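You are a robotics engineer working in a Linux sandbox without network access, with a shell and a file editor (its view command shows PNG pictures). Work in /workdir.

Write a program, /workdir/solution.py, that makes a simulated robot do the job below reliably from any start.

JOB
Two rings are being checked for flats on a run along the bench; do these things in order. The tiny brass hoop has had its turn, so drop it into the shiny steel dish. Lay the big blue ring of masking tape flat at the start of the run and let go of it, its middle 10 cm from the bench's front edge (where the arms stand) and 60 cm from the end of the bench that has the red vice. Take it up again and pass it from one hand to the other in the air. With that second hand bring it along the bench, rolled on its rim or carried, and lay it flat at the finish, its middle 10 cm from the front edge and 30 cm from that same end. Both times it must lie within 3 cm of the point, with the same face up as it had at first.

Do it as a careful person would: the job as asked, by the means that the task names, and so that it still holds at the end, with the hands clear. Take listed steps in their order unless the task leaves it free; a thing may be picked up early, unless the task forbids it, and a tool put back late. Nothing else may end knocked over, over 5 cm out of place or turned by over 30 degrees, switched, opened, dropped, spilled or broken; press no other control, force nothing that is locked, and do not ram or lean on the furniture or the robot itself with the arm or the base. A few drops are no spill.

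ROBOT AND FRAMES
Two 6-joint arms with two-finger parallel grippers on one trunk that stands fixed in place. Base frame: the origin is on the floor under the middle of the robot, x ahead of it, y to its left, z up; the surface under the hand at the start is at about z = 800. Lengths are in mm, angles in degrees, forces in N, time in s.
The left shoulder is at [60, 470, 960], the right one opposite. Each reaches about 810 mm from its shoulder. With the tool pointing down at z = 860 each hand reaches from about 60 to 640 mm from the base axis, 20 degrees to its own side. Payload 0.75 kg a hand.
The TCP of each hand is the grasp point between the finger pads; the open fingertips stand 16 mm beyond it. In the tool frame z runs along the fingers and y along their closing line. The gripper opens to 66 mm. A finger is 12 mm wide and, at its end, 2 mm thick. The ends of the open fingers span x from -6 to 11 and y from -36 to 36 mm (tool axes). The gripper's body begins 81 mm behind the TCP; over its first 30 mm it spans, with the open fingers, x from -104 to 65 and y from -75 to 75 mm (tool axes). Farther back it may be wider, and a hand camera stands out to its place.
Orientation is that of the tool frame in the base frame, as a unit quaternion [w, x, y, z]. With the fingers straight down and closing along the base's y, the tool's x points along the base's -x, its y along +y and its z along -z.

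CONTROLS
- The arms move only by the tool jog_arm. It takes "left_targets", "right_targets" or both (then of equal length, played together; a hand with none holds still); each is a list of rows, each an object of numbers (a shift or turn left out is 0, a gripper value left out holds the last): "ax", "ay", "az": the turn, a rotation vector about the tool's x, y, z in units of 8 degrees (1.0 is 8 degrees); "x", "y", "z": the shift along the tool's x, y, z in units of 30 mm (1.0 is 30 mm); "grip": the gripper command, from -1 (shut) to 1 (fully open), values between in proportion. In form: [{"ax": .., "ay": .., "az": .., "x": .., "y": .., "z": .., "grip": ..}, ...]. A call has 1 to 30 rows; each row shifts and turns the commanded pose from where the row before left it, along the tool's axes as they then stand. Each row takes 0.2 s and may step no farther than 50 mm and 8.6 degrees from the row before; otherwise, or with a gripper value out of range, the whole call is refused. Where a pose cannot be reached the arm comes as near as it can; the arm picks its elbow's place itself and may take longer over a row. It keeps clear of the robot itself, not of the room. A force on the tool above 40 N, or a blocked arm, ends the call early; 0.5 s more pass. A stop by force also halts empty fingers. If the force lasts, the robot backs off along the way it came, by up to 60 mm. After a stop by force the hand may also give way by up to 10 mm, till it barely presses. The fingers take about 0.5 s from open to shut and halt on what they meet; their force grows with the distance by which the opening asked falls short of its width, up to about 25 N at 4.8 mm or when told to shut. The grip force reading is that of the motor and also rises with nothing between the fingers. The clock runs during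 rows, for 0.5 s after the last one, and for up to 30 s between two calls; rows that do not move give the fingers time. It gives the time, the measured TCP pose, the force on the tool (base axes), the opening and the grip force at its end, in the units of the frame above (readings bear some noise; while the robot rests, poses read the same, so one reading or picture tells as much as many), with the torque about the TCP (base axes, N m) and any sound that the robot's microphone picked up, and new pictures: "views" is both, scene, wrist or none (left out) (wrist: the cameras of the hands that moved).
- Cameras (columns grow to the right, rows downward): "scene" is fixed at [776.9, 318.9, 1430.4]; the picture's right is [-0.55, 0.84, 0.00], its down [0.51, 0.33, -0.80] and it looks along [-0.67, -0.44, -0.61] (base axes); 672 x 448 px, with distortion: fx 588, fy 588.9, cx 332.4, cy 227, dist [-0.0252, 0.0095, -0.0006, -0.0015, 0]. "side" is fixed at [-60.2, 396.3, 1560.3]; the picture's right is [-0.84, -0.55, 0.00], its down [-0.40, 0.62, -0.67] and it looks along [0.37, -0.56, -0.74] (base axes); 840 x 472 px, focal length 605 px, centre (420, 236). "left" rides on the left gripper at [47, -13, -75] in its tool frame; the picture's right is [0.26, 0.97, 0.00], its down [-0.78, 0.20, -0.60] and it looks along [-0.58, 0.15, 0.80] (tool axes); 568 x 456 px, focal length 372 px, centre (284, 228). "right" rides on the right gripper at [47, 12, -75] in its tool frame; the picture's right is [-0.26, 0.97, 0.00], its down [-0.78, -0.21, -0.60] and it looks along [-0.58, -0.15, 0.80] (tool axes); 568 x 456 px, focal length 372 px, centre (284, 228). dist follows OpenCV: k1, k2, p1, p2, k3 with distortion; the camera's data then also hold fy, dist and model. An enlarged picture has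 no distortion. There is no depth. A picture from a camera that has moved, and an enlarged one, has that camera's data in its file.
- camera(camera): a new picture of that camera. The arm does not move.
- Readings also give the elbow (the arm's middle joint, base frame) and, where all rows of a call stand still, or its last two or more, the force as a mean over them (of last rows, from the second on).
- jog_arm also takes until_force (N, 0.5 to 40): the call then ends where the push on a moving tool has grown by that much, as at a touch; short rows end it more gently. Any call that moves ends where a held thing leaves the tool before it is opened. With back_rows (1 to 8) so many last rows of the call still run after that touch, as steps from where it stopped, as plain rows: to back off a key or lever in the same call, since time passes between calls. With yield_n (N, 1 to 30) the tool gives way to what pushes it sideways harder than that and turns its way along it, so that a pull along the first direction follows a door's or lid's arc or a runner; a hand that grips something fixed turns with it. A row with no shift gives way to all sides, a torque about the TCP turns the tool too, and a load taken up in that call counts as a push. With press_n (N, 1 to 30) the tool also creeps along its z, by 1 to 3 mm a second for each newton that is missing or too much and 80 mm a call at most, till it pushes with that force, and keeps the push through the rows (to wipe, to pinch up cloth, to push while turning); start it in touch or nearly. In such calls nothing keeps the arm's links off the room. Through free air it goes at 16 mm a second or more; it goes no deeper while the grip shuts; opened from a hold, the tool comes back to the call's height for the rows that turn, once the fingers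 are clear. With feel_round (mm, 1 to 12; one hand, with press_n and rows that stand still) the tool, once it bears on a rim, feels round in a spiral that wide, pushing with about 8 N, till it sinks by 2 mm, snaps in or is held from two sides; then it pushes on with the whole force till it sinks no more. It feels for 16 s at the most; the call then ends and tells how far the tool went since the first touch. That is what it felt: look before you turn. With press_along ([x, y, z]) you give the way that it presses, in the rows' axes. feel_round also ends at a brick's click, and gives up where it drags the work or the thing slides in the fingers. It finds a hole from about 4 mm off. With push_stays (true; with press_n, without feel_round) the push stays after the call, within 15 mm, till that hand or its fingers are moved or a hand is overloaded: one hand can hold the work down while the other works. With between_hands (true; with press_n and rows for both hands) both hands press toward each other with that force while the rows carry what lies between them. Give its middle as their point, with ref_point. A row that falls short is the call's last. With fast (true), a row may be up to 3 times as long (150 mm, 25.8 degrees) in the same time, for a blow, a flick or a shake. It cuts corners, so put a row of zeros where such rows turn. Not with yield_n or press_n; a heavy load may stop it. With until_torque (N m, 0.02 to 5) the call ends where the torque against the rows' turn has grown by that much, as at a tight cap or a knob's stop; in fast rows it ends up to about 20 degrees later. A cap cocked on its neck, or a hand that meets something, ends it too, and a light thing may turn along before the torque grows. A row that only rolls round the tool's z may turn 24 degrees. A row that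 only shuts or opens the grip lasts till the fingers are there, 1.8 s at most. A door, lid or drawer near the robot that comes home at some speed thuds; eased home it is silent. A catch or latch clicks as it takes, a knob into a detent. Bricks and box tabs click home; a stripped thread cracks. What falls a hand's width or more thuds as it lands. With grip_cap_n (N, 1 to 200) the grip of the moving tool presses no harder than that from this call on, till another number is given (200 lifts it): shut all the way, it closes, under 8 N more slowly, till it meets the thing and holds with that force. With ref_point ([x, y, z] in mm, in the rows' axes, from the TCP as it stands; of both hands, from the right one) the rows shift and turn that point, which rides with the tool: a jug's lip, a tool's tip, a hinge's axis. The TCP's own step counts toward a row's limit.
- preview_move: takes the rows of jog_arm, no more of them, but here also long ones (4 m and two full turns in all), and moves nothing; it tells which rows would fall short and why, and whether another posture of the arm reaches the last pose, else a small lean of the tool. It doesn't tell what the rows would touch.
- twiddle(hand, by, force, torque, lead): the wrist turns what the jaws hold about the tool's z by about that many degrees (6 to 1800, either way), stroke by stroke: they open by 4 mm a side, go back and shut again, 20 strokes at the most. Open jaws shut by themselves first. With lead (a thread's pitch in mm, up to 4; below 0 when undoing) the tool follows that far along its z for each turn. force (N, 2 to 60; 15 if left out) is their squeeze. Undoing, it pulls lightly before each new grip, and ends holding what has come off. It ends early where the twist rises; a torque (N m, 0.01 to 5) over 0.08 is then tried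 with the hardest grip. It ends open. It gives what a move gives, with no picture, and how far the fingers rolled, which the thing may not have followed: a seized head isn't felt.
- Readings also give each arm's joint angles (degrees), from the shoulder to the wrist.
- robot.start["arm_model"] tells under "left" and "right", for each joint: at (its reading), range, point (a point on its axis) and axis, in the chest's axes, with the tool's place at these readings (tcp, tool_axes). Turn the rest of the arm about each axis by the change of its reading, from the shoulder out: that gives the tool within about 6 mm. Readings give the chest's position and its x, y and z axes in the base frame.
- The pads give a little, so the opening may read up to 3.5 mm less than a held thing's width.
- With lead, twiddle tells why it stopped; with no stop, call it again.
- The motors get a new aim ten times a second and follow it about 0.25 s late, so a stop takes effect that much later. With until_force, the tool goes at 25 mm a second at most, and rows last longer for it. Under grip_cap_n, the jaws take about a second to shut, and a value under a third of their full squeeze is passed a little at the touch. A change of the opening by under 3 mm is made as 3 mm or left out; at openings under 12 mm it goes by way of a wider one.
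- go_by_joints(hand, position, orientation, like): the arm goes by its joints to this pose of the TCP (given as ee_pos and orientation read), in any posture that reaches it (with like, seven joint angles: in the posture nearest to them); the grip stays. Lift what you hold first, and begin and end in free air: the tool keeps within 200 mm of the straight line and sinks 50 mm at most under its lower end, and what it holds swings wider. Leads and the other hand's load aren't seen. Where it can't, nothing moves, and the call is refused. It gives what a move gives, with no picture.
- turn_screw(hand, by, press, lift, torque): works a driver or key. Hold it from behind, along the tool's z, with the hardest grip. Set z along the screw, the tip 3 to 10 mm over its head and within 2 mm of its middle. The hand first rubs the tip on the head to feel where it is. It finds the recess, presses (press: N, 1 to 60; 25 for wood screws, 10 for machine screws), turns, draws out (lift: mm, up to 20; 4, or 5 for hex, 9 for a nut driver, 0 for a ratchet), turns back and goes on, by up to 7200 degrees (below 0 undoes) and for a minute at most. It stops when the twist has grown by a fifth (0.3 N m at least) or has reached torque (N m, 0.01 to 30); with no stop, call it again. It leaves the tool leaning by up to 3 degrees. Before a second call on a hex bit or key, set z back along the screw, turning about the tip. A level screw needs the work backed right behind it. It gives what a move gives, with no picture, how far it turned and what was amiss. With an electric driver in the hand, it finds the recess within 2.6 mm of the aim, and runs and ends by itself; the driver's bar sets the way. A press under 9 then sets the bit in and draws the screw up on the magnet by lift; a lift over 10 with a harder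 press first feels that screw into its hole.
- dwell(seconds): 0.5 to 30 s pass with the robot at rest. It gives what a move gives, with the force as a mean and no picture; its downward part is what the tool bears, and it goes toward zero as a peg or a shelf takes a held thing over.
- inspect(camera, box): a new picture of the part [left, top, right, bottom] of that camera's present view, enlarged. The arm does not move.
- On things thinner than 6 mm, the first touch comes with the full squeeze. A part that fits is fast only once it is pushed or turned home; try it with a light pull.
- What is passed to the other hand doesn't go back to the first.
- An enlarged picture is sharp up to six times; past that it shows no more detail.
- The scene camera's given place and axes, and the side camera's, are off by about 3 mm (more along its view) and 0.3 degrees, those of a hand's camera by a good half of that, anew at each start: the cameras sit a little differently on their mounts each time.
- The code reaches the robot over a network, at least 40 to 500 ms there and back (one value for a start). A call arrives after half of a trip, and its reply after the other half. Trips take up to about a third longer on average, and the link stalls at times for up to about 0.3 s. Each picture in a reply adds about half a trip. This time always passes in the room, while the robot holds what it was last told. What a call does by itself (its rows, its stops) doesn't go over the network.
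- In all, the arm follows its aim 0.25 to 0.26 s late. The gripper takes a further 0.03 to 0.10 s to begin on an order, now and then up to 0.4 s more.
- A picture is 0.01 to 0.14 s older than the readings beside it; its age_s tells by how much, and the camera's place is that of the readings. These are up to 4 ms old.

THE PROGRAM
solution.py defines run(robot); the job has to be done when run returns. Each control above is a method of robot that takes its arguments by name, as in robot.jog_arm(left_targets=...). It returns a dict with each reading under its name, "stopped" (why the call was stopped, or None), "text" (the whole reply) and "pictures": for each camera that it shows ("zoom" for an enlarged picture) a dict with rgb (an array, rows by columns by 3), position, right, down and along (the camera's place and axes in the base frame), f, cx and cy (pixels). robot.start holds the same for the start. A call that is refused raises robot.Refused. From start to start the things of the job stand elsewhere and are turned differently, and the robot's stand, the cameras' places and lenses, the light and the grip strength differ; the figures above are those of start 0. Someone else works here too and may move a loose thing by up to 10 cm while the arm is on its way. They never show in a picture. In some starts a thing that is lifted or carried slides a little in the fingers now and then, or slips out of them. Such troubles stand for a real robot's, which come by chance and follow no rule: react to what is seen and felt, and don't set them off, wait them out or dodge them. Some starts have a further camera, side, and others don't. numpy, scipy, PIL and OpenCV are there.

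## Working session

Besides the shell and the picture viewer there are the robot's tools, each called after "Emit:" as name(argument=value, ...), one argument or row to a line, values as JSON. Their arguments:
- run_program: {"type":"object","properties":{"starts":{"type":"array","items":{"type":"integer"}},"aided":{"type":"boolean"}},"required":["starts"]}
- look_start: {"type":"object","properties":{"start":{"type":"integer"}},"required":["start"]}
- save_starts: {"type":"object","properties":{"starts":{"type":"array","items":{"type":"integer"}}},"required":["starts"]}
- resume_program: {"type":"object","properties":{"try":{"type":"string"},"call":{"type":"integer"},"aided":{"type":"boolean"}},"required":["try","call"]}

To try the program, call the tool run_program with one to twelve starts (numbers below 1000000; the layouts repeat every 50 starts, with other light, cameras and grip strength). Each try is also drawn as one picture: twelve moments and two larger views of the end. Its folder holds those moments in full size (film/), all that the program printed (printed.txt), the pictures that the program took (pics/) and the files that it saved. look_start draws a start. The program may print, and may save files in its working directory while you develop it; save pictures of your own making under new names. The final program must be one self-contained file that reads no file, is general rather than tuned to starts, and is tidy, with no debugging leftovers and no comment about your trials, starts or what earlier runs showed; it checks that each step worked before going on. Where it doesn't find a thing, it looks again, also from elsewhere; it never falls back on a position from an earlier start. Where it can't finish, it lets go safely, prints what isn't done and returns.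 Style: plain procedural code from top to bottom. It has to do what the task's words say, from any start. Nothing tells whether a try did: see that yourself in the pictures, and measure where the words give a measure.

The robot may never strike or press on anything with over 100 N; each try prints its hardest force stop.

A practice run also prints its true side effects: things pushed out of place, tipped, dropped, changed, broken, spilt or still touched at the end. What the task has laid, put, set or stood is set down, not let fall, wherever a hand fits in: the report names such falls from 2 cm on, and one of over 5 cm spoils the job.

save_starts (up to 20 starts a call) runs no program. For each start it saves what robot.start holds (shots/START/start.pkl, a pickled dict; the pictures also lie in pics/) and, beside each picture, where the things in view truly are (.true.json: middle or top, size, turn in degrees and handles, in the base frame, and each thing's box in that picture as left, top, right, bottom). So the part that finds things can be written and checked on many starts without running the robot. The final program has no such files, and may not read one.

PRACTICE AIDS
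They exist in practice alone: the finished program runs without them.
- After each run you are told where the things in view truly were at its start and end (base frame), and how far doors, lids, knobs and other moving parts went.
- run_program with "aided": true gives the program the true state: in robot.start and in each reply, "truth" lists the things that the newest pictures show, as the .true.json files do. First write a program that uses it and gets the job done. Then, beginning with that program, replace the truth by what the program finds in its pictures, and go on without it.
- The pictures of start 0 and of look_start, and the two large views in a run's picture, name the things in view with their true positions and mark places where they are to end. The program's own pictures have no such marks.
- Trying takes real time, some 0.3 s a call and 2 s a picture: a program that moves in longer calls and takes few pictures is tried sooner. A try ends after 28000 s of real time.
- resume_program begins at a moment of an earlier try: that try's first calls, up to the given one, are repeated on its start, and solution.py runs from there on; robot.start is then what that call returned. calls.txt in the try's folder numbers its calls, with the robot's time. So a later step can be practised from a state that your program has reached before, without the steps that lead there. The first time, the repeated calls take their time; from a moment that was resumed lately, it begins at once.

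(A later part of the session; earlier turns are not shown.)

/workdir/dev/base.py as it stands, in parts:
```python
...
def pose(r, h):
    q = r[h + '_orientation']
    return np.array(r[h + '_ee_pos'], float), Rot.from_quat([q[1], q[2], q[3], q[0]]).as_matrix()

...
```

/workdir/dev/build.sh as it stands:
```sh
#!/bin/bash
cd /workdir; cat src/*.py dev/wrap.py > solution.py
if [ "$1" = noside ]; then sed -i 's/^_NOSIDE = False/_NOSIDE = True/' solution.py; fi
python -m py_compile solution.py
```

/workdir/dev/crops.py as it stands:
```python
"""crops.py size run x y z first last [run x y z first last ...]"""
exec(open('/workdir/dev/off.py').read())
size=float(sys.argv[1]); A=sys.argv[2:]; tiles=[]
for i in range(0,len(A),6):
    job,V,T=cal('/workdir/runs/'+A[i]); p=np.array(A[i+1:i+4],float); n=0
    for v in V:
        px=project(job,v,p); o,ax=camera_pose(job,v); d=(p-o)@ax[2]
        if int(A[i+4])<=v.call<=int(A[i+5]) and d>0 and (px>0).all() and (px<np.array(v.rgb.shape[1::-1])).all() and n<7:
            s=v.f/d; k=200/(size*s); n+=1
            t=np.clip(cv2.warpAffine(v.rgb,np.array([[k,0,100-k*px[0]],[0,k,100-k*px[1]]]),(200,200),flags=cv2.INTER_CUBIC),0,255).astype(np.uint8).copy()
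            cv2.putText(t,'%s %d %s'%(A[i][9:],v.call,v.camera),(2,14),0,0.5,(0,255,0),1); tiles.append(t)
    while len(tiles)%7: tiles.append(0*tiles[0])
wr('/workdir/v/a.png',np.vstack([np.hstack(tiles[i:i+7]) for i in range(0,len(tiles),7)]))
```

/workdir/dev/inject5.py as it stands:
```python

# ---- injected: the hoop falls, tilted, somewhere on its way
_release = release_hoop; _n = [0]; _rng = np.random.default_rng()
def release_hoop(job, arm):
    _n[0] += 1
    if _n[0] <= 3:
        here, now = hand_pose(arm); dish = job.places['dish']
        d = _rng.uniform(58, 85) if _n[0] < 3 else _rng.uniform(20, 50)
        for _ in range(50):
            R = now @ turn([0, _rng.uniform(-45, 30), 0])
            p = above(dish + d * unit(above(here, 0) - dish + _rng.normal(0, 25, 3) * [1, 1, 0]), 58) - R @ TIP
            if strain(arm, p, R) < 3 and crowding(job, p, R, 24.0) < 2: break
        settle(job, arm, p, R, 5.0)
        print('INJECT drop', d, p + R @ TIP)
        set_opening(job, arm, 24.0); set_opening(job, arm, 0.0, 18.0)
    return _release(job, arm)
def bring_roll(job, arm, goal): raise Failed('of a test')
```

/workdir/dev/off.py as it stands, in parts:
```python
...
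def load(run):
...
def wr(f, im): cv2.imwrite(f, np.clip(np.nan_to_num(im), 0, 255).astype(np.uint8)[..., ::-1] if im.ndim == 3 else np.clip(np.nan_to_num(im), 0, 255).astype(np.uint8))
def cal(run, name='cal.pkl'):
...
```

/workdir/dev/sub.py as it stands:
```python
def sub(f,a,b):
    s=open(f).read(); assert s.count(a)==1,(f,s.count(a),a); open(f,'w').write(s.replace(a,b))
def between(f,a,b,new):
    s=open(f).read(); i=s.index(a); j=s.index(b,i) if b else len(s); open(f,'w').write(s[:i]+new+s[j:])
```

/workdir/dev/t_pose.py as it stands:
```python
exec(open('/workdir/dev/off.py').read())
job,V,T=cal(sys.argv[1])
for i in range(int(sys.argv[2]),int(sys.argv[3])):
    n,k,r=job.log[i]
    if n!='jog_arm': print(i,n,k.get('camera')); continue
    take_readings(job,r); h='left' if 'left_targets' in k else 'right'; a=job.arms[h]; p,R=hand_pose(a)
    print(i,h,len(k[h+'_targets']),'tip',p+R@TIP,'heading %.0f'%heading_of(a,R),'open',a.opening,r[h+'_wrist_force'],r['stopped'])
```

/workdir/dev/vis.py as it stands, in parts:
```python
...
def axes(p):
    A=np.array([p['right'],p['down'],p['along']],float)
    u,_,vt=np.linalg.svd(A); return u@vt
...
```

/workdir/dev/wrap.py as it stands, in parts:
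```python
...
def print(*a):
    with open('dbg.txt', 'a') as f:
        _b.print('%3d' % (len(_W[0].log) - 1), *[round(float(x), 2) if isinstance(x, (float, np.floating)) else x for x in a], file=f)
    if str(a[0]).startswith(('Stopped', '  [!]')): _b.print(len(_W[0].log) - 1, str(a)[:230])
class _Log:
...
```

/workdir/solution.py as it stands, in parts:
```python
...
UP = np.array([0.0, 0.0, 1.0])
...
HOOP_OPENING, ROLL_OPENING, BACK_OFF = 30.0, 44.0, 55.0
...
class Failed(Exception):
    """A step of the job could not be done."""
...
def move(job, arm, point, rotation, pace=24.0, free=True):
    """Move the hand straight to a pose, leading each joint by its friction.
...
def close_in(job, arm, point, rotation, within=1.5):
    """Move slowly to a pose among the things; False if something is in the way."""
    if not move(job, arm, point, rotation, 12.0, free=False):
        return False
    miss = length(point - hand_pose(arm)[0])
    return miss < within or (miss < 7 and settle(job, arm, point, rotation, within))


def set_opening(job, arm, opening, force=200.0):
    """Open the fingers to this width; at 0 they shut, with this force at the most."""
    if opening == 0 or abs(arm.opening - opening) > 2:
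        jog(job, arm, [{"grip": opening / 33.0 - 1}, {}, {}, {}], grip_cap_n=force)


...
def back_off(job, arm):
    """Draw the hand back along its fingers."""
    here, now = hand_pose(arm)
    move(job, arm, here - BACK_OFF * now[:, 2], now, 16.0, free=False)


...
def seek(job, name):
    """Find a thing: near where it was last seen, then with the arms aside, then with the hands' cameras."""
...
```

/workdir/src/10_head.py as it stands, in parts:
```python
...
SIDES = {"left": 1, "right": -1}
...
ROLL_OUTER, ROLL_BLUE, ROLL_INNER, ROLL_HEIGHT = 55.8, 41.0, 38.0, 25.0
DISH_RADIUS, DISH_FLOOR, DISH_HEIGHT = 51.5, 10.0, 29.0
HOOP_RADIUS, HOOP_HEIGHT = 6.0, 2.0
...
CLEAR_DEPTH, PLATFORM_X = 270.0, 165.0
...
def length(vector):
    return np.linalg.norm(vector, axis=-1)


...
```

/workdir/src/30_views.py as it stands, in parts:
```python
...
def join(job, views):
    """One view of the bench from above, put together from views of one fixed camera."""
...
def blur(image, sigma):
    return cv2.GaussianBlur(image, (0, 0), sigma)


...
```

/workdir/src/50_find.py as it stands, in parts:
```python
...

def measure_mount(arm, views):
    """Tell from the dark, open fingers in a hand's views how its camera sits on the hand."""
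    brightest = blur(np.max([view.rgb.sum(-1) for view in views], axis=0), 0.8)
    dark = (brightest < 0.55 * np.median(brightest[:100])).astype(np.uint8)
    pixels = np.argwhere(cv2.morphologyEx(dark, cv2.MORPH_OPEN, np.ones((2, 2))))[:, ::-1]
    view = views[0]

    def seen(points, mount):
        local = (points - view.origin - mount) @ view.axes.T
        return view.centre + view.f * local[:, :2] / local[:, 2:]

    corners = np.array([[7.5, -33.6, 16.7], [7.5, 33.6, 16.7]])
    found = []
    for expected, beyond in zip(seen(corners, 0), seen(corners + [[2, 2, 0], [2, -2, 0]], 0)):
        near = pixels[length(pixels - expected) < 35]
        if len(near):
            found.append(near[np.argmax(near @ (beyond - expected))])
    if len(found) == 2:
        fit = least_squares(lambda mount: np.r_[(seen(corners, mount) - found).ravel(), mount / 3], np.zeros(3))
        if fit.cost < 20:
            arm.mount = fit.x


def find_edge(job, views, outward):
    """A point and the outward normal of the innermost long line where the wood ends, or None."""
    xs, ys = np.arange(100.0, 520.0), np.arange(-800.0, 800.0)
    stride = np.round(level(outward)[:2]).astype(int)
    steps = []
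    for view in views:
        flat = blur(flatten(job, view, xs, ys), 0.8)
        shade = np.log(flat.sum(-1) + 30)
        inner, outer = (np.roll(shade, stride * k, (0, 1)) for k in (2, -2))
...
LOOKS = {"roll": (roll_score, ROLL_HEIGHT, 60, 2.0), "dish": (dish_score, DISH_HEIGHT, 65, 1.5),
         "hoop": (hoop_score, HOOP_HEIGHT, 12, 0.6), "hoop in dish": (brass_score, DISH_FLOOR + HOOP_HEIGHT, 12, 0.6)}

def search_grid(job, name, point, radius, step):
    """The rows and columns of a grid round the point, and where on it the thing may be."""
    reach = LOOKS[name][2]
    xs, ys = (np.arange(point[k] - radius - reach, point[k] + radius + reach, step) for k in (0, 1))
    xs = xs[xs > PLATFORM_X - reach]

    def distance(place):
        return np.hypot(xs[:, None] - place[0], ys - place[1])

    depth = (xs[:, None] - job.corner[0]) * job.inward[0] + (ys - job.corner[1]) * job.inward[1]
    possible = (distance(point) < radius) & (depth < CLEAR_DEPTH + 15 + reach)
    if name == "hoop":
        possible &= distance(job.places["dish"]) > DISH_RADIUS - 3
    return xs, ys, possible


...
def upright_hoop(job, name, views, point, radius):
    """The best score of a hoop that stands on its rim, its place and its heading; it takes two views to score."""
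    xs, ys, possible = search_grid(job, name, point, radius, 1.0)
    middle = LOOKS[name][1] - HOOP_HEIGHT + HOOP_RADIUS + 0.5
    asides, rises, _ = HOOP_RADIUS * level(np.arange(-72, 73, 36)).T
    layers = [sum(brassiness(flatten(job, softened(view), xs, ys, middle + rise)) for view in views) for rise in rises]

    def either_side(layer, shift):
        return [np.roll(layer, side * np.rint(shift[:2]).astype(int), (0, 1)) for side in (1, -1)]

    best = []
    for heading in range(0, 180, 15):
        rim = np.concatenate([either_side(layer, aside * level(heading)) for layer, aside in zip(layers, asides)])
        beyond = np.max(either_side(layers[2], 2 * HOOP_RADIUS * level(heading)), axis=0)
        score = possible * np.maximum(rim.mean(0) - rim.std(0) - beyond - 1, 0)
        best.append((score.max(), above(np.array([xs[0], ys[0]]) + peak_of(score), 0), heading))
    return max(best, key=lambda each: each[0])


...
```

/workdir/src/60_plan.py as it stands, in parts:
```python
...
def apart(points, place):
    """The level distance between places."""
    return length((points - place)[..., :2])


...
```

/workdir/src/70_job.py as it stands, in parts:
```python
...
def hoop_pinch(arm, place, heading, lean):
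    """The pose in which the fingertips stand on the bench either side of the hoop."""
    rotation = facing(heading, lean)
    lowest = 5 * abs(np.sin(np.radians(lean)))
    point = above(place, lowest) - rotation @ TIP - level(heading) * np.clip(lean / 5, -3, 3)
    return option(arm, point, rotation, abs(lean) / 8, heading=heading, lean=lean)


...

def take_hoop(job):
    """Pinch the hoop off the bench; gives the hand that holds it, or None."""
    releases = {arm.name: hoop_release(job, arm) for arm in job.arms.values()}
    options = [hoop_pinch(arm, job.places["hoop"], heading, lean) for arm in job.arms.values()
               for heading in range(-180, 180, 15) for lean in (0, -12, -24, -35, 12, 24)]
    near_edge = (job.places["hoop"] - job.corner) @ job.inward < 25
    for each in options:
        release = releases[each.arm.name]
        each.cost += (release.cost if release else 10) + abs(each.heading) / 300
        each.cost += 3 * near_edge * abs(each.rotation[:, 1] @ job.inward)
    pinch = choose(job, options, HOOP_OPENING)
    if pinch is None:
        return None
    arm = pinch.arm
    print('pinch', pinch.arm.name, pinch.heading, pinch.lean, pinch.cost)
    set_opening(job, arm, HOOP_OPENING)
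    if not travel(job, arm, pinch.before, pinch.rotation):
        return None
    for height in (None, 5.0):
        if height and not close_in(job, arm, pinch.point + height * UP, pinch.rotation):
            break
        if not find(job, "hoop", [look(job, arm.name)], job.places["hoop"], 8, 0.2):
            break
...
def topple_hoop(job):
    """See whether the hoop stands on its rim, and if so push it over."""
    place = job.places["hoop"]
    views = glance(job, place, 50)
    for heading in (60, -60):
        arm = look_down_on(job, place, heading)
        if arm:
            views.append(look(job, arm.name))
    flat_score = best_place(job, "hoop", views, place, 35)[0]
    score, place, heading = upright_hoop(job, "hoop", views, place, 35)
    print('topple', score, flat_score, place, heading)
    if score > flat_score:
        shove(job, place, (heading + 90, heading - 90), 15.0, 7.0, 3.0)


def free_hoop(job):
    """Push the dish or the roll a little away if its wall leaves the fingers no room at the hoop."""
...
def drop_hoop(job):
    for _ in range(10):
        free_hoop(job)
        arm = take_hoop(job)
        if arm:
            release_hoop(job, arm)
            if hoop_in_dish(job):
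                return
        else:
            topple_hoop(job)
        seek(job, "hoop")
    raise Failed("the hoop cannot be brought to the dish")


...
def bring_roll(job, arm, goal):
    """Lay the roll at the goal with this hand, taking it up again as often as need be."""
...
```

```bash
cd /workdir && rm -f v/a.png; python dev/crops.py 70 031_start116 431 22 801 92 120 031_start136 474 10 801 50 86 031_start136 472 28 801 110 141; grep corner runs/031_start136/dbg.txt runs/025_start36/dbg.txt | sed 's/array//g'; python dev/t_pose.py runs/031_start136 85 90 | cut -c1-100; python dev/t_pose.py runs/031_start136 111 116 | cut -c1-100;  python dev/t_pose.py runs/031_start136 140 145 | cut -c1-100; python - <<'EOF'
import glob,re,collections
c=collections.defaultdict(list)
for f in sorted(glob.glob('/workdir/runs/*/dbg.txt')):
    if f<'/workdir/runs/009': continue
    lean=None; res=None; out=[]
    for l in list(open(f))+['0 pinch x 0 99 0']:
        w=l.split()
        if len(w)>4 and w[1]=='pinch':
            if lean is not None: c[lean].append(res)
            lean=w[4]; res='nolook'
        elif len(w)>2 and w[1] in('opening','eased'): res='ok' if 6<float(w[2])<15 else 'miss'
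for k,v in c.items(): print(k,collections.Counter(v))
EOF
```

```text
runs/031_start136/dbg.txt: 40 corner [288.2 398.4 800. ] [ 0. -1.  0.] [([-0.5,  0.1, -0.2,  2. ,  0.3, -0.6, -1. ,  1.7,  0.9,  0.3,  0.5,  0.8]), ([-1.2, -0. ,  0.5,  4.8, -0.3, -3.2,  2. , -6. ,  2.7,  0.6, -0.2,  0.4])] [([-2.2, -1.2, -1.6]), ([0., 0., 0.])]
runs/025_start36/dbg.txt: 37 corner [293.1 403.1 800. ] [-0. -1.  0.] [([-0.5,  0.1, -0.3,  2. ,  0.4, -0.7,  2.6,  6.3, -0.9,  0.5,  0.3, -0.5]), ([-1.3, -0.3,  0.6,  4.9, -0.4, -3.2,  4.3, -2.3,  1.4,  0.4,  0.2, -0.3])] [([-3.4, -1.2,  3.1]), ([-1.9, -1.5,  3.6])]
85 right 4 tip [472.2  21.6 806.4] heading 45 open 30.0 [3.2, 6.4, 4.2] None
86 inspect right
87 right 6 tip [472.3  20.7 801.5] heading 45 open 30.0 [2.9, 1.7, 6.4] None
88 right 4 tip [470.6  22.8 801.9] heading 45 open 0.0 [-1.6, -2.3, 6.4] None
89 right 4 tip [474.4  19.8 801.7] heading 45 open 29.8 [-1.3, -3.4, 8.2] None
111 right 10 tip [470.6  30.2 806.7] heading 45 open 30.0 [-15.2, -20.2, 3.1] None
112 inspect right
113 right 7 tip [471.4  28.8 801.5] heading 45 open 29.8 [3.1, 3.5, 13.1] None
114 right 4 tip [469.8  32.2 801.5] heading 45 open 0.0 [-2.2, -0.5, 7.1] None
115 right 4 tip [478.7  23.9 801.8] heading 44 open 29.4 [-3.1, -8.7, 9.7] None
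140 right 10 tip [473.2  37.  807.9] heading 45 open 30.0 [-16.1, -22.3, 1.3] None
141 inspect right
142 right 7 tip [472.9  37.  801.6] heading 45 open 29.8 [-3.2, -4.2, 4.7] None
143 right 4 tip [473.   37.9 801.9] heading 45 open 0.0 [2.6, 4.5, 4.9] None
144 right 4 tip [473.6  37.2 801.7] heading 45 open 29.8 [-4.6, -5.8, 4.5] None
0 Counter({'ok': 82, 'nolook': 29})
-24 Counter({'miss': 4, 'ok': 1})
12 Counter({'ok': 1})
-12 Counter({'nolook': 9, 'ok': 6})
```

View /workdir/v/a.png

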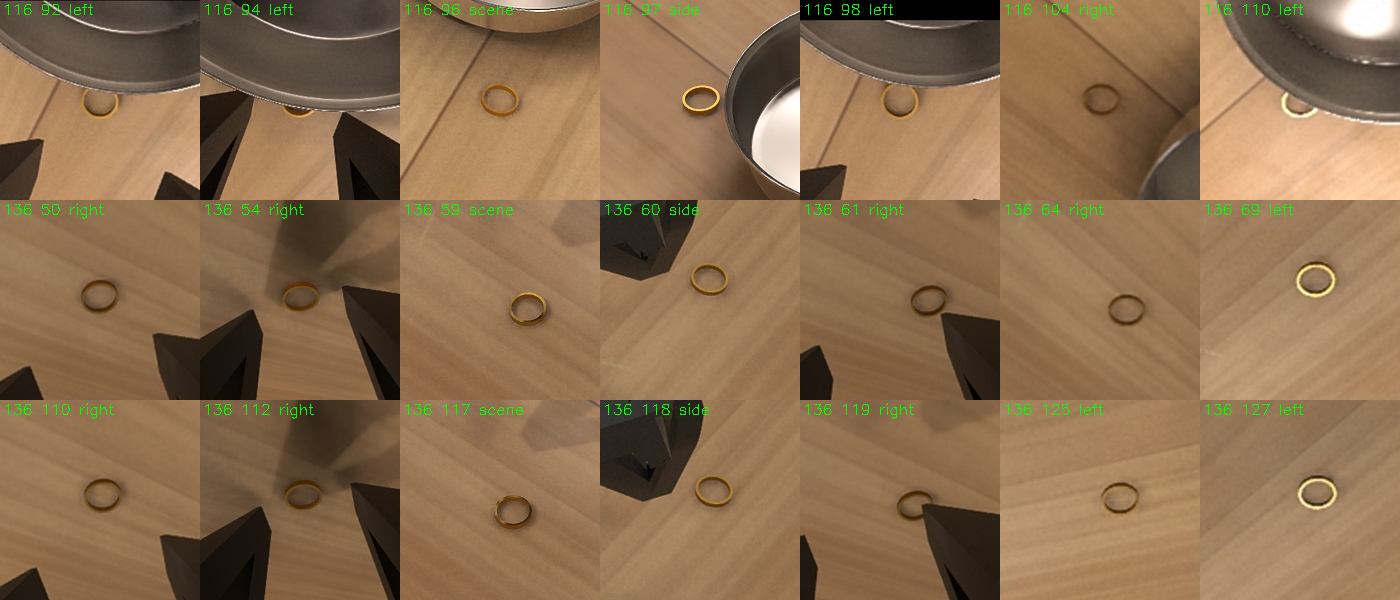

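```bash
cd /workdir && grep -h corner runs/*/dbg.txt | wc -l; grep corner runs/*/dbg.txt | grep -F "array([0., 0., 0.])" | cut -d: -f1; cat > dev/t_mount.py <<'EOF'
exec(open('/workdir/dev/off.py').read())
tiles=[]
for run,h in [a.split(':') for a in sys.argv[1:]]:
    job,V,T=cal('/workdir/runs/'+run); views=[v for v in V if v.camera==h][:5]
    brightest = blur(np.max([view.rgb.sum(-1) for view in views], axis=0), 0.8)
    dark = (brightest < 0.55 * np.median(brightest[:100])).astype(np.uint8)
    im=np.dstack([brightest/3]*3); im[...,2]+=dark*80
    view=views[0]
    for c in ([7.5, -33.6, 16.7], [7.5, 33.6, 16.7]):
        l=(c-view.origin)@view.axes.T; p=view.centre+view.f*l[:2]/l[2]; cv2.circle(im,tuple(int(x) for x in p),35,(255,0,0),1); cv2.circle(im,tuple(int(x) for x in p),2,(255,0,0),-1)
        l=(c-view.origin-job.arms[h].mount)@view.axes.T; p=view.centre+view.f*l[:2]/l[2]; cv2.circle(im,tuple(int(x) for x in p),2,(0,255,0),-1)
    tiles.append(im[90:350])
while len(tiles)%2: tiles.append(0*tiles[0])
wr('/workdir/v/a.png',np.vstack([np.hstack(tiles[i:i+2]) for i in range(0,len(tiles),2)]))
EOF
rm -f v/a.png; python dev/t_mount.py 031_start136:right 031_start136:left 025_start36:right 031_start116:left
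```

```text
74
runs/031_start136/dbg.txt
```

View /workdir/v/a.png

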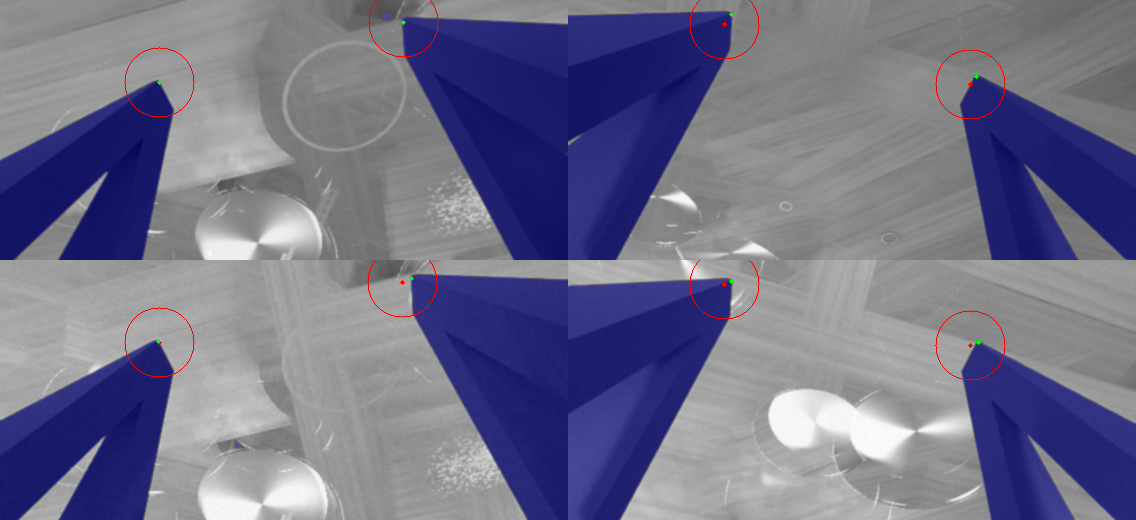

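```bash
cd /workdir && python - <<'EOF'
exec(open('dev/sub.py').read())
between('src/50_find.py','def measure_mount(','def find_edge(','''def measure_mount(arm, views):
    """Tell from the dark, open fingers in a hand's views how its camera sits on the hand."""
    brightest = blur(np.max([view.rgb.sum(-1) for view in views], axis=0), 0.8)
    view = views[0]

    def seen(points, mount):
        local = (points - view.origin - mount) @ view.axes.T
        return view.centre + view.f * local[:, :2] / local[:, 2:]

    corners = np.array([[7.5, -33.6, 16.7], [7.5, 33.6, 16.7]])
    for darkness in (0.55, 0.47, 0.4):
        dark = (brightest < darkness * np.median(brightest[:100])).astype(np.uint8)
        _, patches, sizes, _ = cv2.connectedComponentsWithStats(cv2.morphologyEx(dark, cv2.MORPH_OPEN, np.ones((2, 2))))
        pixels = np.argwhere((patches > 0) & (sizes[patches, cv2.CC_STAT_AREA] > 3000))[:, ::-1]
        found = []
        for expected, beyond in zip(seen(corners, 0), seen(corners + [[2, 2, 0], [2, -2, 0]], 0)):
            near = pixels[length(pixels - expected) < 35]
            if len(near):
                found.append(near[np.argmax(near @ (beyond - expected))])
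        if len(found) == 2:
            fit = least_squares(lambda mount: np.r_[(seen(corners, mount) - found).ravel(), mount / 3], np.zeros(3))
            if fit.cost < 20:
                arm.mount = fit.x
                return


''')
sub('src/50_find.py','''    possible = (distance(point) < radius) & (depth < CLEAR_DEPTH + 15 + reach)
    if name == "hoop":
        possible &= distance(job.places["dish"]) > DISH_RADIUS - 3
''','''    possible = (distance(point) < radius) & (depth < CLEAR_DEPTH + 80)
    if name == "hoop":
        possible &= (distance(job.places["dish"]) > DISH_RADIUS - 3) & (depth < CLEAR_DEPTH + 10)
''')
sub('src/50_find.py','''         "hoop": (hoop_score, HOOP_HEIGHT, 12, 0.6), "hoop in dish": (brass_score, DISH_FLOOR + HOOP_HEIGHT, 12, 0.6)}''',
'''         "hoop": (hoop_score, 0.7 * HOOP_HEIGHT, 12, 0.6),
         "hoop in dish": (brass_score, DISH_FLOOR + HOOP_HEIGHT, 12, 0.6)}''')
sub('src/50_find.py','''    middle = LOOKS[name][1] - HOOP_HEIGHT + HOOP_RADIUS + 0.5
''','''    middle = HOOP_RADIUS + 0.5 + (DISH_FLOOR if name == "hoop in dish" else 0)
''')
sub('src/70_job.py','np.clip(lean / 5, -3, 3)','np.clip(lean / 5, -4.5, 4.5)')
sub('src/70_job.py','    if score > flat_score:','    if score > max(flat_score, 0.6):')
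sub('src/70_job.py','''def take_hoop(job):
    """Pinch the hoop off the bench; gives the hand that holds it, or None."""
''','''def hides_hoop(job, pinch):
    """Whether the dish or the roll stands between the hoop and the camera of a hand in this pose."""
    hoop = job.places["hoop"]
    sight = pinch.point + pinch.rotation @ job.first_views[pinch.arm.name].origin - hoop
    passing = hoop + sight * DISH_HEIGHT / sight[2]
    return min(apart(passing, job.places[name]) for name in ("dish", "roll")) < ROLL_OUTER + HOOP_RADIUS


def take_hoop(job, tried):
    """Pinch the hoop off the bench, if possible in another way than those tried; gives the hand, or None."""
''')
sub('src/70_job.py','''        each.cost += 3 * near_edge * abs(each.rotation[:, 1] @ job.inward)
''','''        each.cost += 3 * near_edge * abs(each.rotation[:, 1] @ job.inward) + 5 * hides_hoop(job, each)
        each.cost += sum(each.arm is other.arm and abs(each.heading - other.heading) < 20 for other in tried)
''')
sub('src/70_job.py','''    arm = pinch.arm
    print('pinch\'''','''    tried.append(pinch)
    arm = pinch.arm
    print('pinch\'''')
sub('src/70_job.py','''    for _ in range(10):
        free_hoop(job)
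        arm = take_hoop(job)
''','''    tried = []
    for _ in range(10):
        free_hoop(job)
        arm = take_hoop(job, tried)
''')
EOF
cat > dev/t5.py <<'EOF'
exec(open('/workdir/dev/off.py').read())
for run in sorted(glob.glob('/workdir/runs/03[01]_*')+glob.glob('/workdir/runs/025_*')):
    job,V,T=cal(run); out=[]
    for h in SIDES:
        a=job.arms[h]; old=a.mount.copy(); a.mount=np.zeros(3)
        measure_mount(a,[v for v in V if v.camera==h][:5]); out+=[a.mount, round(float(length(a.mount-old)),1)]
    print(run[14:],*out)
EOF
python dev/t5.py
```

```text
025_start36 [-3.4 -1.2  3.1] 0.0 [-1.9 -1.5  3.6] 0.0
025_start39 [ 1.5 -1.  -1.2] 0.0 [-0.6 -0.7  0.6] 0.0
025_start72 [-1.7  0.6 -2.3] 0.0 [0.3 0.9 0.3] 0.0
025_start81 [-0.5 -3.2  1.3] 0.0 [ 1.  -1.5 -4.1] 0.0
025_start84 [-0.2 -3.1 -1.9] 0.0 [-0.1 -1.3 -0.7] 0.0
025_start87 [ 0.5 -4.2 -2.5] 0.0 [-0.8 -1.   1.6] 0.0
030_start101 [ 3.3 -0.3 -0.9] 0.0 [ 0.3 -1.2  0.5] 0.0
030_start104 [-0.  -3.7 -2.5] 0.0 [-0.6 -2.5  2.2] 0.0
030_start110 [-0.4 -3.1 -2.2] 0.0 [ 2.9 -1.  -0.9] 0.0
030_start116 [-1.5 -2.   0. ] 0.0 [-2.6 -0.2  2.9] 0.0
030_start119 [-0.  -1.8 -1.6] 0.0 [-0.4 -1.1  1.2] 0.0
030_start127 [ 0.4 -2.8 -2.8] 0.0 [-0.8  1.   1.1] 0.0
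030_start133 [ 0.8  0.1 -1.2] 0.0 [ 0.6 -1.3  2. ] 0.0
030_start137 [-0.9 -2.2 -1.2] 0.0 [ 2.2  0.7 -1.8] 0.0
031_start104 [ 0.  -3.8 -2.4] 0.0 [-0.7 -2.6  2.2] 0.0
031_start116 [-1.3 -1.8 -0. ] 0.0 [-2.4 -0.2  2.9] 0.0
031_start122 [-0.4 -1.  -1.9] 0.0 [-0.7 -2.3 -1.1] 0.0
031_start127 [ 0.2 -2.7 -2.8] 0.0 [-0.5  0.7  1.5] 0.0
031_start133 [ 1.1 -0.2 -1.2] 0.0 [ 0.8 -0.8  2. ] 0.0
031_start136 [-2.2 -1.2 -1.6] 0.0 [-0.4  0.1 -0.1] 0.5
```

```bash
cd /workdir && cat > dev/inject6.py <<'EOF'

# ---- injected: repeated leaning pinches
_pinch = hoop_pinch; _lean = [0]
def hoop_pinch(arm, place, heading, lean):
    o = _pinch(arm, place, heading, lean); o.cost = 0 if lean == _lean[0] else 50
    return o
def drop_hoop(job):
    out = []
    for _lean[0] in (-24, -24, -35, -35, -24, -12, 12, 24, -35):
        tried = []
        arm = take_hoop(job, tried); out.append((tried[0].lean, 'ok' if arm else 'MISS'))
        if arm:
            p = tried[0]
            close_in(job, arm, p.point + 5 * UP, p.rotation)
            move(job, arm, p.point - 1 * UP, p.rotation, 4.0, free=False)
            set_opening(job, arm, HOOP_OPENING); job.held = None; back_off(job, arm)
        seek(job, 'hoop')
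    _b.print(out)
    raise Failed('of a test')
EOF
dev/build.sh && cat dev/inject6.py >> solution.py && sed -i "s/str(a)\[:230\]/str(a)[:90]/" solution.py && python -m py_compile solution.py
```

```text
(no output)
```

Emit:
run_program(
  starts=[136,36,101,110],
  aided=true,
)

```text
start 136: the program ran to its end; ended at 496 s after 211 calls; force stops 0; side effects: none; picture: runs/032_start136/film.png
truly, at the start (base frame, mm): mast hoop middle [476.0, 10.0, 801.0], turned 10.0 degrees; parts dish top [415.0, -108.0, 810.0], turned -165.0 degrees; masking tape middle [500.0, -270.0, 812.0], turned 90.0 degrees; bench front strip top [420.0, -550.0, 800.0], turned -90.0 degrees; steel parts dish middle [415.0, -108.0, 815.0], turned -165.0 degrees; vice knob middle [596.0, 240.0, 830.0], turned to 0.0 degrees (shut 0.0, open 2160.0); vice jaw middle [663.0, 240.0, 844.0], slid to 0.0 (shut 0.0, open 18.0)
truly, at the end (base frame, mm): mast hoop middle [401.0, -33.0, 801.0], turned 4.0 degrees; parts dish top [415.0, -109.0, 810.0], turned -164.0 degrees; masking tape middle [500.0, -270.0, 812.0], turned 90.0 degrees; bench front strip top [420.0, -550.0, 800.0], turned -90.0 degrees
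truly, parts that move: vice knob turns from 0 (shut) to 2160 (open) degrees: 0 at the start, 0 to 0 on the way, 0 at the end; vice jaw slides from 0 (shut) to 18 (open) mm: 0 at the start, 0 to 0 on the way, 0 at the end; sanding disc turns from 0 (shut) to 360 (open) degrees: 0 at the start, 0 to 0 on the way, 0 at the end; sander switch turns from -12 (shut) to 12 (open) degrees: -12 at the start, -12 to -12 on the way, -12 at the end
77 ('  [!]', 'stopped in row 4 (right hand): the held thing left the tool; the commanded pose
121 ('  [!]', 'stopped in row 5 (right hand): the held thing left the tool; the commanded pose
[(-24, 'ok'), (-24, 'MISS'), (-35, 'MISS'), (-35, 'MISS'), (-24, 'MISS'), (-12, 'MISS'), (12, 'ok'), (24, 'ok'), (-35, 'ok')]
206 ('Stopped because of a test. Not done: dropping the hoop into the dish; laying the roll at
cpu 97 s

start 36: the program ran to its end; ended at 513 s after 234 calls; force stops 0; side effects: none; picture: runs/032_start36/film.png
truly, at the start (base frame, mm): parts dish top [415.0, -108.0, 810.0], turned -165.0 degrees; masking tape middle [500.0, -270.0, 812.0], turned 90.0 degrees; bench front strip top [420.0, -550.0, 800.0], turned -90.0 degrees; steel parts dish middle [415.0, -108.0, 815.0], turned -165.0 degrees; pin vice middle [621.0, -409.0, 810.0], turned -22.0 degrees; glue tube cap middle [636.0, -379.0, 810.0], turned -141.0 degrees; marker cap middle [655.0, -324.0, 807.0], turned 156.0 degrees; steel rule middle [661.0, -330.0, 803.0], turned 151.0 degrees
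truly, at the end (base frame, mm): mast hoop middle [490.0, 7.0, 801.0], turned 24.0 degrees; parts dish top [415.0, -108.0, 810.0], turned -165.0 degrees; masking tape middle [500.0, -270.0, 812.0], turned 90.0 degrees; bench front strip top [420.0, -550.0, 800.0], turned -90.0 degrees
truly, parts that move: vice knob turns from 0 (shut) to 2160 (open) degrees: 0 at the start, 0 to 0 on the way, 0 at the end; vice jaw slides from 0 (shut) to 18 (open) mm: 0 at the start, 0 to 0 on the way, 0 at the end; sanding disc turns from 0 (shut) to 360 (open) degrees: 0 at the start, 0 to 0 on the way, 0 at the end; sander switch turns from -12 (shut) to 12 (open) degrees: -12 at the start, -12 to -12 on the way, -12 at the end
121 ('  [!]', 'stopped in row 4 (right hand): the held thing left the tool; the commanded pose
[(-24, 'ok'), (-24, 'ok'), (-35, 'ok'), (-35, 'ok'), (-24, 'MISS'), (-12, 'ok'), (12, 'ok'), (24, 'ok'), (-35, 'MISS')]
229 ('Stopped because of a test. Not done: dropping the hoop into the dish; laying the roll at
cpu 96 s

start 101: the program ran to its end; ended at 465 s after 208 calls; force stops 0; side effects: none; picture: runs/032_start101/film.png
truly, at the start (base frame, mm): mast hoop middle [344.0, 91.0, 801.0], turned -170.0 degrees; parts dish top [404.0, -27.0, 810.0], turned 24.0 degrees; masking tape middle [433.0, -192.0, 812.0], turned -74.0 degrees; bench front strip top [370.0, -500.0, 800.0], turned -90.0 degrees; steel parts dish middle [404.0, -27.0, 815.0], turned 24.0 degrees; vice knob middle [546.0, 290.0, 830.0], turned to 0.0 degrees (shut 0.0, open 2160.0); vice jaw middle [613.0, 290.0, 844.0], slid to 0.0 (shut 0.0, open 18.0); marker cap middle [605.0, -274.0, 807.0], turned 156.0 degrees; glue tube cap middle [586.0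, -329.0, 810.0], turned -141.0 degrees; pin vice middle [571.0, -359.0, 810.0], turned -22.0 degrees; steel rule middle [611.0, -280.0, 803.0], turned 151.0 degrees; glue tube middle [598.0, -344.0, 807.0], turned -141.0 degrees; flat marker middle [657.0, -297.0, 807.0], turned 156.0 degrees; pencil middle [675.0, -50.0, 804.0], turned -86.0 degrees; lime strip middle [656.0, -318.0, 804.0], turned 151.0 degrees; paper scrap middle [645.0, -352.0, 804.0], its own corners [[620.0, -340.0, 803.0], [624.0, -387.0, 803.0], [684.0, -362.0, 804.0], [664.0, -331.0, 806.0]], 100% lying open
truly, at the end (base frame, mm): mast hoop middle [350.0, 82.0, 801.0], turned -165.0 degrees; parts dish top [404.0, -27.0, 810.0], turned 24.0 degrees; masking tape middle [433.0, -192.0, 812.0], turned -74.0 degrees; bench front strip top [370.0, -500.0, 800.0], turned -90.0 degrees
truly, parts that move: vice knob turns from 0 (shut) to 2160 (open) degrees: 0 at the start, 0 to 0 on the way, 0 at the end; vice jaw slides from 0 (shut) to 18 (open) mm: 0 at the start, 0 to 0 on the way, 0 at the end; sanding disc turns from 0 (shut) to 360 (open) degrees: 0 at the start, 0 to 0 on the way, 0 at the end
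53 ('  [!]', 'stopped in row 6 (right hand): the held thing left the tool; the commanded pose
[(-24, 'MISS'), (-24, 'ok'), (-35, 'ok'), (-35, 'ok'), (-24, 'ok'), (-12, 'ok'), (12, 'ok'), (24, 'ok'), (-35, 'ok')]
203 ('Stopped because of a test. Not done: dropping the hoop into the dish; laying the roll at
cpu 90 s

start 110: the program ran to its end; ended at 424 s after 173 calls; force stops 0; side effects: none; picture: runs/032_start110/film.png
truly, at the start (base frame, mm): mast hoop middle [314.0, -57.0, 801.0], turned 81.0 degrees; parts dish top [488.0, -35.0, 810.0], turned 16.0 degrees; masking tape middle [450.0, -190.0, 812.0], turned -90.0 degrees; bench front strip top [370.0, -500.0, 800.0], turned -90.0 degrees; steel parts dish middle [488.0, -35.0, 815.0], turned 16.0 degrees; marker cap middle [605.0, -273.0, 807.0], turned 156.0 degrees; glue tube cap middle [586.0, -329.0, 810.0], turned -141.0 degrees; pin vice middle [571.0, -359.0, 810.0], turned -22.0 degrees; steel rule middle [611.0, -280.0, 803.0], turned 151.0 degrees; glue tube middle [598.0, -344.0, 807.0], turned -141.0 degrees; vice knob middle [546.0, 290.0, 830.0], turned to 0.0 degrees (shut 0.0, open 2160.0); flat marker middle [657.0, -297.0, 807.0], turned 156.0 degrees
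truly, at the end (base frame, mm): mast hoop middle [387.0, -96.0, 801.0], turned 74.0 degrees; parts dish top [488.0, -35.0, 810.0], turned 16.0 degrees; masking tape middle [450.0, -190.0, 812.0], turned -90.0 degrees; bench front strip top [370.0, -500.0, 800.0], turned -90.0 degrees
truly, parts that move: vice knob turns from 0 (shut) to 2160 (open) degrees: 0 at the start, 0 to 0 on the way, 0 at the end; vice jaw slides from 0 (shut) to 18 (open) mm: 0 at the start, 0 to 0 on the way, 0 at the end
101 ('  [!]', 'stopped in row 4 (right hand): the held thing left the tool; the commanded pose
[(-24, 'MISS'), (-24, 'ok'), (-35, 'ok'), (-35, 'MISS'), (-24, 'MISS'), (-12, 'ok'), (12, 'ok'), (24, 'ok'), (-35, 'MISS')]
168 ('Stopped because of a test. Not done: dropping the hoop into the dish; laying the roll at
cpu 89 s
```

```bash
cd /workdir && cat > dev/t6.py <<'EOF'
import glob,sys,re,pickle,numpy as np
for r in sys.argv[1:]:
    print(r); line=''
    log=pickle.load(open(r+'/log.pkl','rb'))
    def tr(i):
        t=log[i][2].get('truth')
        for x in (t['things'] if isinstance(t,dict) else t) if t else []:
            if 'hoop' in x['name']: return x['centre'],x.get('tilt')
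    for l in open(r+'/dbg.txt'):
        w=l.split()
        if w[1]=='pinch': print(line); line=' '.join(w[:5])
        elif w[1]=='touch': line+=' T'+''.join(l.split('touch')[1].strip())+str(tr(int(w[0])))
        elif w[1] in('opening','eased'): line+=' o'+w[2]+(str(tr(int(w[0]))) if w[1]=='opening' else '')
        elif w[1]=='[!]': line+=' LEFT'
        elif w[1]=='find' and w[2]=='hoop': line+=' f'+w[3]
    print(line)
EOF
python dev/t6.py runs/032_* | sed 's/\.0,/,/g;s/\.0\]/]/g'
```

```text
runs/032_start101
 f3.15
39 pinch right 45 -24 f0.61 f0.56 T[-0.7  0.2  0.5]([344, 91, 801], 0) o12.0([346, 92, 801], 0) LEFT f1.46
58 pinch right 45 -24 f0.62 f0.55 T[0.8 1.6 0.5]([345, 86, 801], 0) o12.2([344, 88, 801], 0) f1.55
79 pinch right 30 -35 f0.58 f0.47 T[0.8 1.8 1.2]([345, 84, 801], 0) o12.0([346, 85, 801], 1) f1.53
96 pinch right 30 -35 f0.56 f0.47 T[ 0.5 -0.1  1.2]([347, 84, 801], 0) o12.0([347, 85, 801], 0) f1.52
113 pinch right 45 -24 f0.6 f0.57 T[0.8 1.1 0.4]([350, 84, 801], 0) o12.0([349, 85, 801], 0) f1.5
129 pinch left 0 -12 f0.64 f0.54 T[-1.1  0.5 -0.3]([350, 83, 801], 0) o12.1([348, 83, 801], 0) f1.65
152 pinch left 0 12 f0.59 f0.64 T[ 1.3 -0.6 -0.6]([351, 84, 801], 0) o12.1([351, 84, 801], 0) f1.35
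166 pinch right -90 24 f0.52 f0.47 T[-0.7 -0.1 -0.1]([350, 83, 801], 0) o12.0([348, 83, 801], 0) f0.9
186 pinch right 30 -35 f0.55 f0.46 T[0.9 1.8 1. ]([349, 82, 801], 0) o11.8([349, 82, 801], 0) f1.56
runs/032_start110
 f2.59
37 pinch right 0 -24 f0.0 f1.02
47 pinch right 0 -24 f0.48 f0.51 T[ 1.  -0.1 -0.1]([368, -109, 801], 0) o12.0([368, -107, 801], 0) f1.46
67 pinch right 0 -35 f0.47 f0.48 T[ 0.4 -0.2  0.1]([367, -108, 801], 0) o12.0([367, -106, 801], 0) f1.37
82 pinch right 0 -35 f0.46 f0.47 T[-0.   0.3  0.2]([368, -108, 801], 0) o0.0([375, -107, 801], 0) f1.45
94 pinch right 0 -24 f0.47 f0.5 T[-0.3  0.4 -0.2]([375, -107, 801], 0) o12.0([375, -105, 801], 0) LEFT f1.4
106 pinch right 0 -12 f0.45 f0.53 T[-0.  -0.2 -0.8]([374, -96, 801], 0) o12.0([375, -95, 801], 1) f1.27
121 pinch right 0 12 f0.51 f0.5 T[ 0.7 -0.  -0.6]([373, -96, 801], 0) o12.0([374, -94, 801], 0) f1.38
136 pinch right -45 24 f0.48 f0.39 T[-1.   0.2 -0.5]([375, -95, 801], 0) o12.0([375, -95, 801], 0) f1.38
152 pinch right 0 -35 f0.47 f0.46 T[ 0.5 -0.8  0.1]([375, -96, 801], 0) o0.8([387, -96, 801], 0) f1.48
runs/032_start136
 f3.51
40 pinch right 45 -24 f0.62 f0.53 T[ 0.4  1.9 -0.9]([476, 10, 801], 0) o12.0([476, 10, 801], 0) f1.1
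66 pinch right 45 -24 f0.61 f0.53 T[ 0.2  0.  -1. ]([476, 8, 801], 0) o11.8([475, 8, 801], 0) LEFT f1.17
82 pinch right 0 -35 f0.59 f0.49 T[-0.1 -0.7 -0.7]([473, 4, 801], 0) o0.0([478, 6, 801], 0) f0.87
99 pinch right 0 -35 f0.58 f0.46 T[-0.1 -0.4 -0.6]([478, 6, 801], 0) o0.0([485, 7, 801], 0) f0.93
113 pinch right 45 -24 f0.62 f0.54 T[-1.4 -0.  -1.2]([485, 7, 801], 0) o11.8([484, 7, 801], 0) LEFT f1.04
126 pinch left -45 -12 f0.0 f0.65
139 pinch right -75 12 f0.52 f0.59 T[ 1.2  1.6 -0.6]([396, -27, 801], 0) o12.0([395, -27, 801], 0) f1.29
167 pinch right -75 24 f0.52 f0.39 T[ 1.1  0.9 -0.9]([399, -31, 801], 0) o12.0([399, -31, 801], 0) f1.04
186 pinch right -30 -35 f0.58 f0.56 T[ 0.2  0.6 -0.1]([401, -31, 801], 0) o12.2([402, -29, 802], 1) f1.07
runs/032_start36
 f3.58
37 pinch right 45 -24 f0.61 f0.52 T[ 1.2  0.5 -0.2]([476, 10, 801], 0) o12.0([478, 8, 801], 1) f1.13
60 pinch right 45 -24 f0.62 f0.53 T[ 2.  -0.4 -0.1]([476, 9, 801], 0) o12.0([475, 11, 801], 0) f1.01
76 pinch right 0 -35 f0.56 f0.47 T[ 0.6  2.6 -0.5]([477, 9, 801], 0) o11.8([477, 13, 801], 0) f0.92
92 pinch right 0 -35 f0.56 f0.45 T[ 0.6  1.4 -0.3]([478, 7, 801], 0) o11.8([477, 9, 801], 0) f0.93
109 pinch right 30 -24 f0.6 f0.53 T[ 0.4  0.6 -0.4]([483, 4, 801], 0) o12.0([483, 5, 801], 0) LEFT f0.83
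126 pinch left -45 -12 f0.51 f0.51 T[ 0.1  0.7 -0.3]([482, 8, 801], 0) o12.0([482, 8, 801], 0) f1.44
158 pinch left 120 12 f0.6 f0.55 T[-0.1  0.1 -0.5]([482, 7, 801], 0) o12.0([486, 9, 801], 0) f1.6
183 pinch right -105 24 f0.53 f0.49 T[ 0.1  0.3 -0.3]([483, 8, 801], 0) o12.0([482, 9, 801], 0) f1.26
211 pinch right 0 -35 f0.53 f0.45 T[ 0.2 -0.6 -0.4]([482, 5, 801], 0) o0.0([490, 7, 801], 0) f0.86
```

```bash
cd /workdir && python - <<'EOF'
exec(open('dev/sub.py').read())
sub('src/70_job.py','np.clip(lean / 5, -4.5, 4.5)','np.clip(lean / 5.5, -5.7, 5.7)')
sub('dev/inject5.py',"def bring_roll(job, arm, goal): raise Failed('of a test')\n","")
sub('dev/inject5.py',"if _n[0] <= 3:","if _n[0] <= 2:")
sub('dev/inject5.py',"_rng.uniform(58, 85) if _n[0] < 3","_rng.uniform(60, 70) if _n[0] < 2")
EOF
dev/build.sh && cat dev/inject5.py >> solution.py && sed -i "s/str(a)\[:230\]/str(a)[:90]/" solution.py && python -m py_compile solution.py
```

```text
(no output)
```

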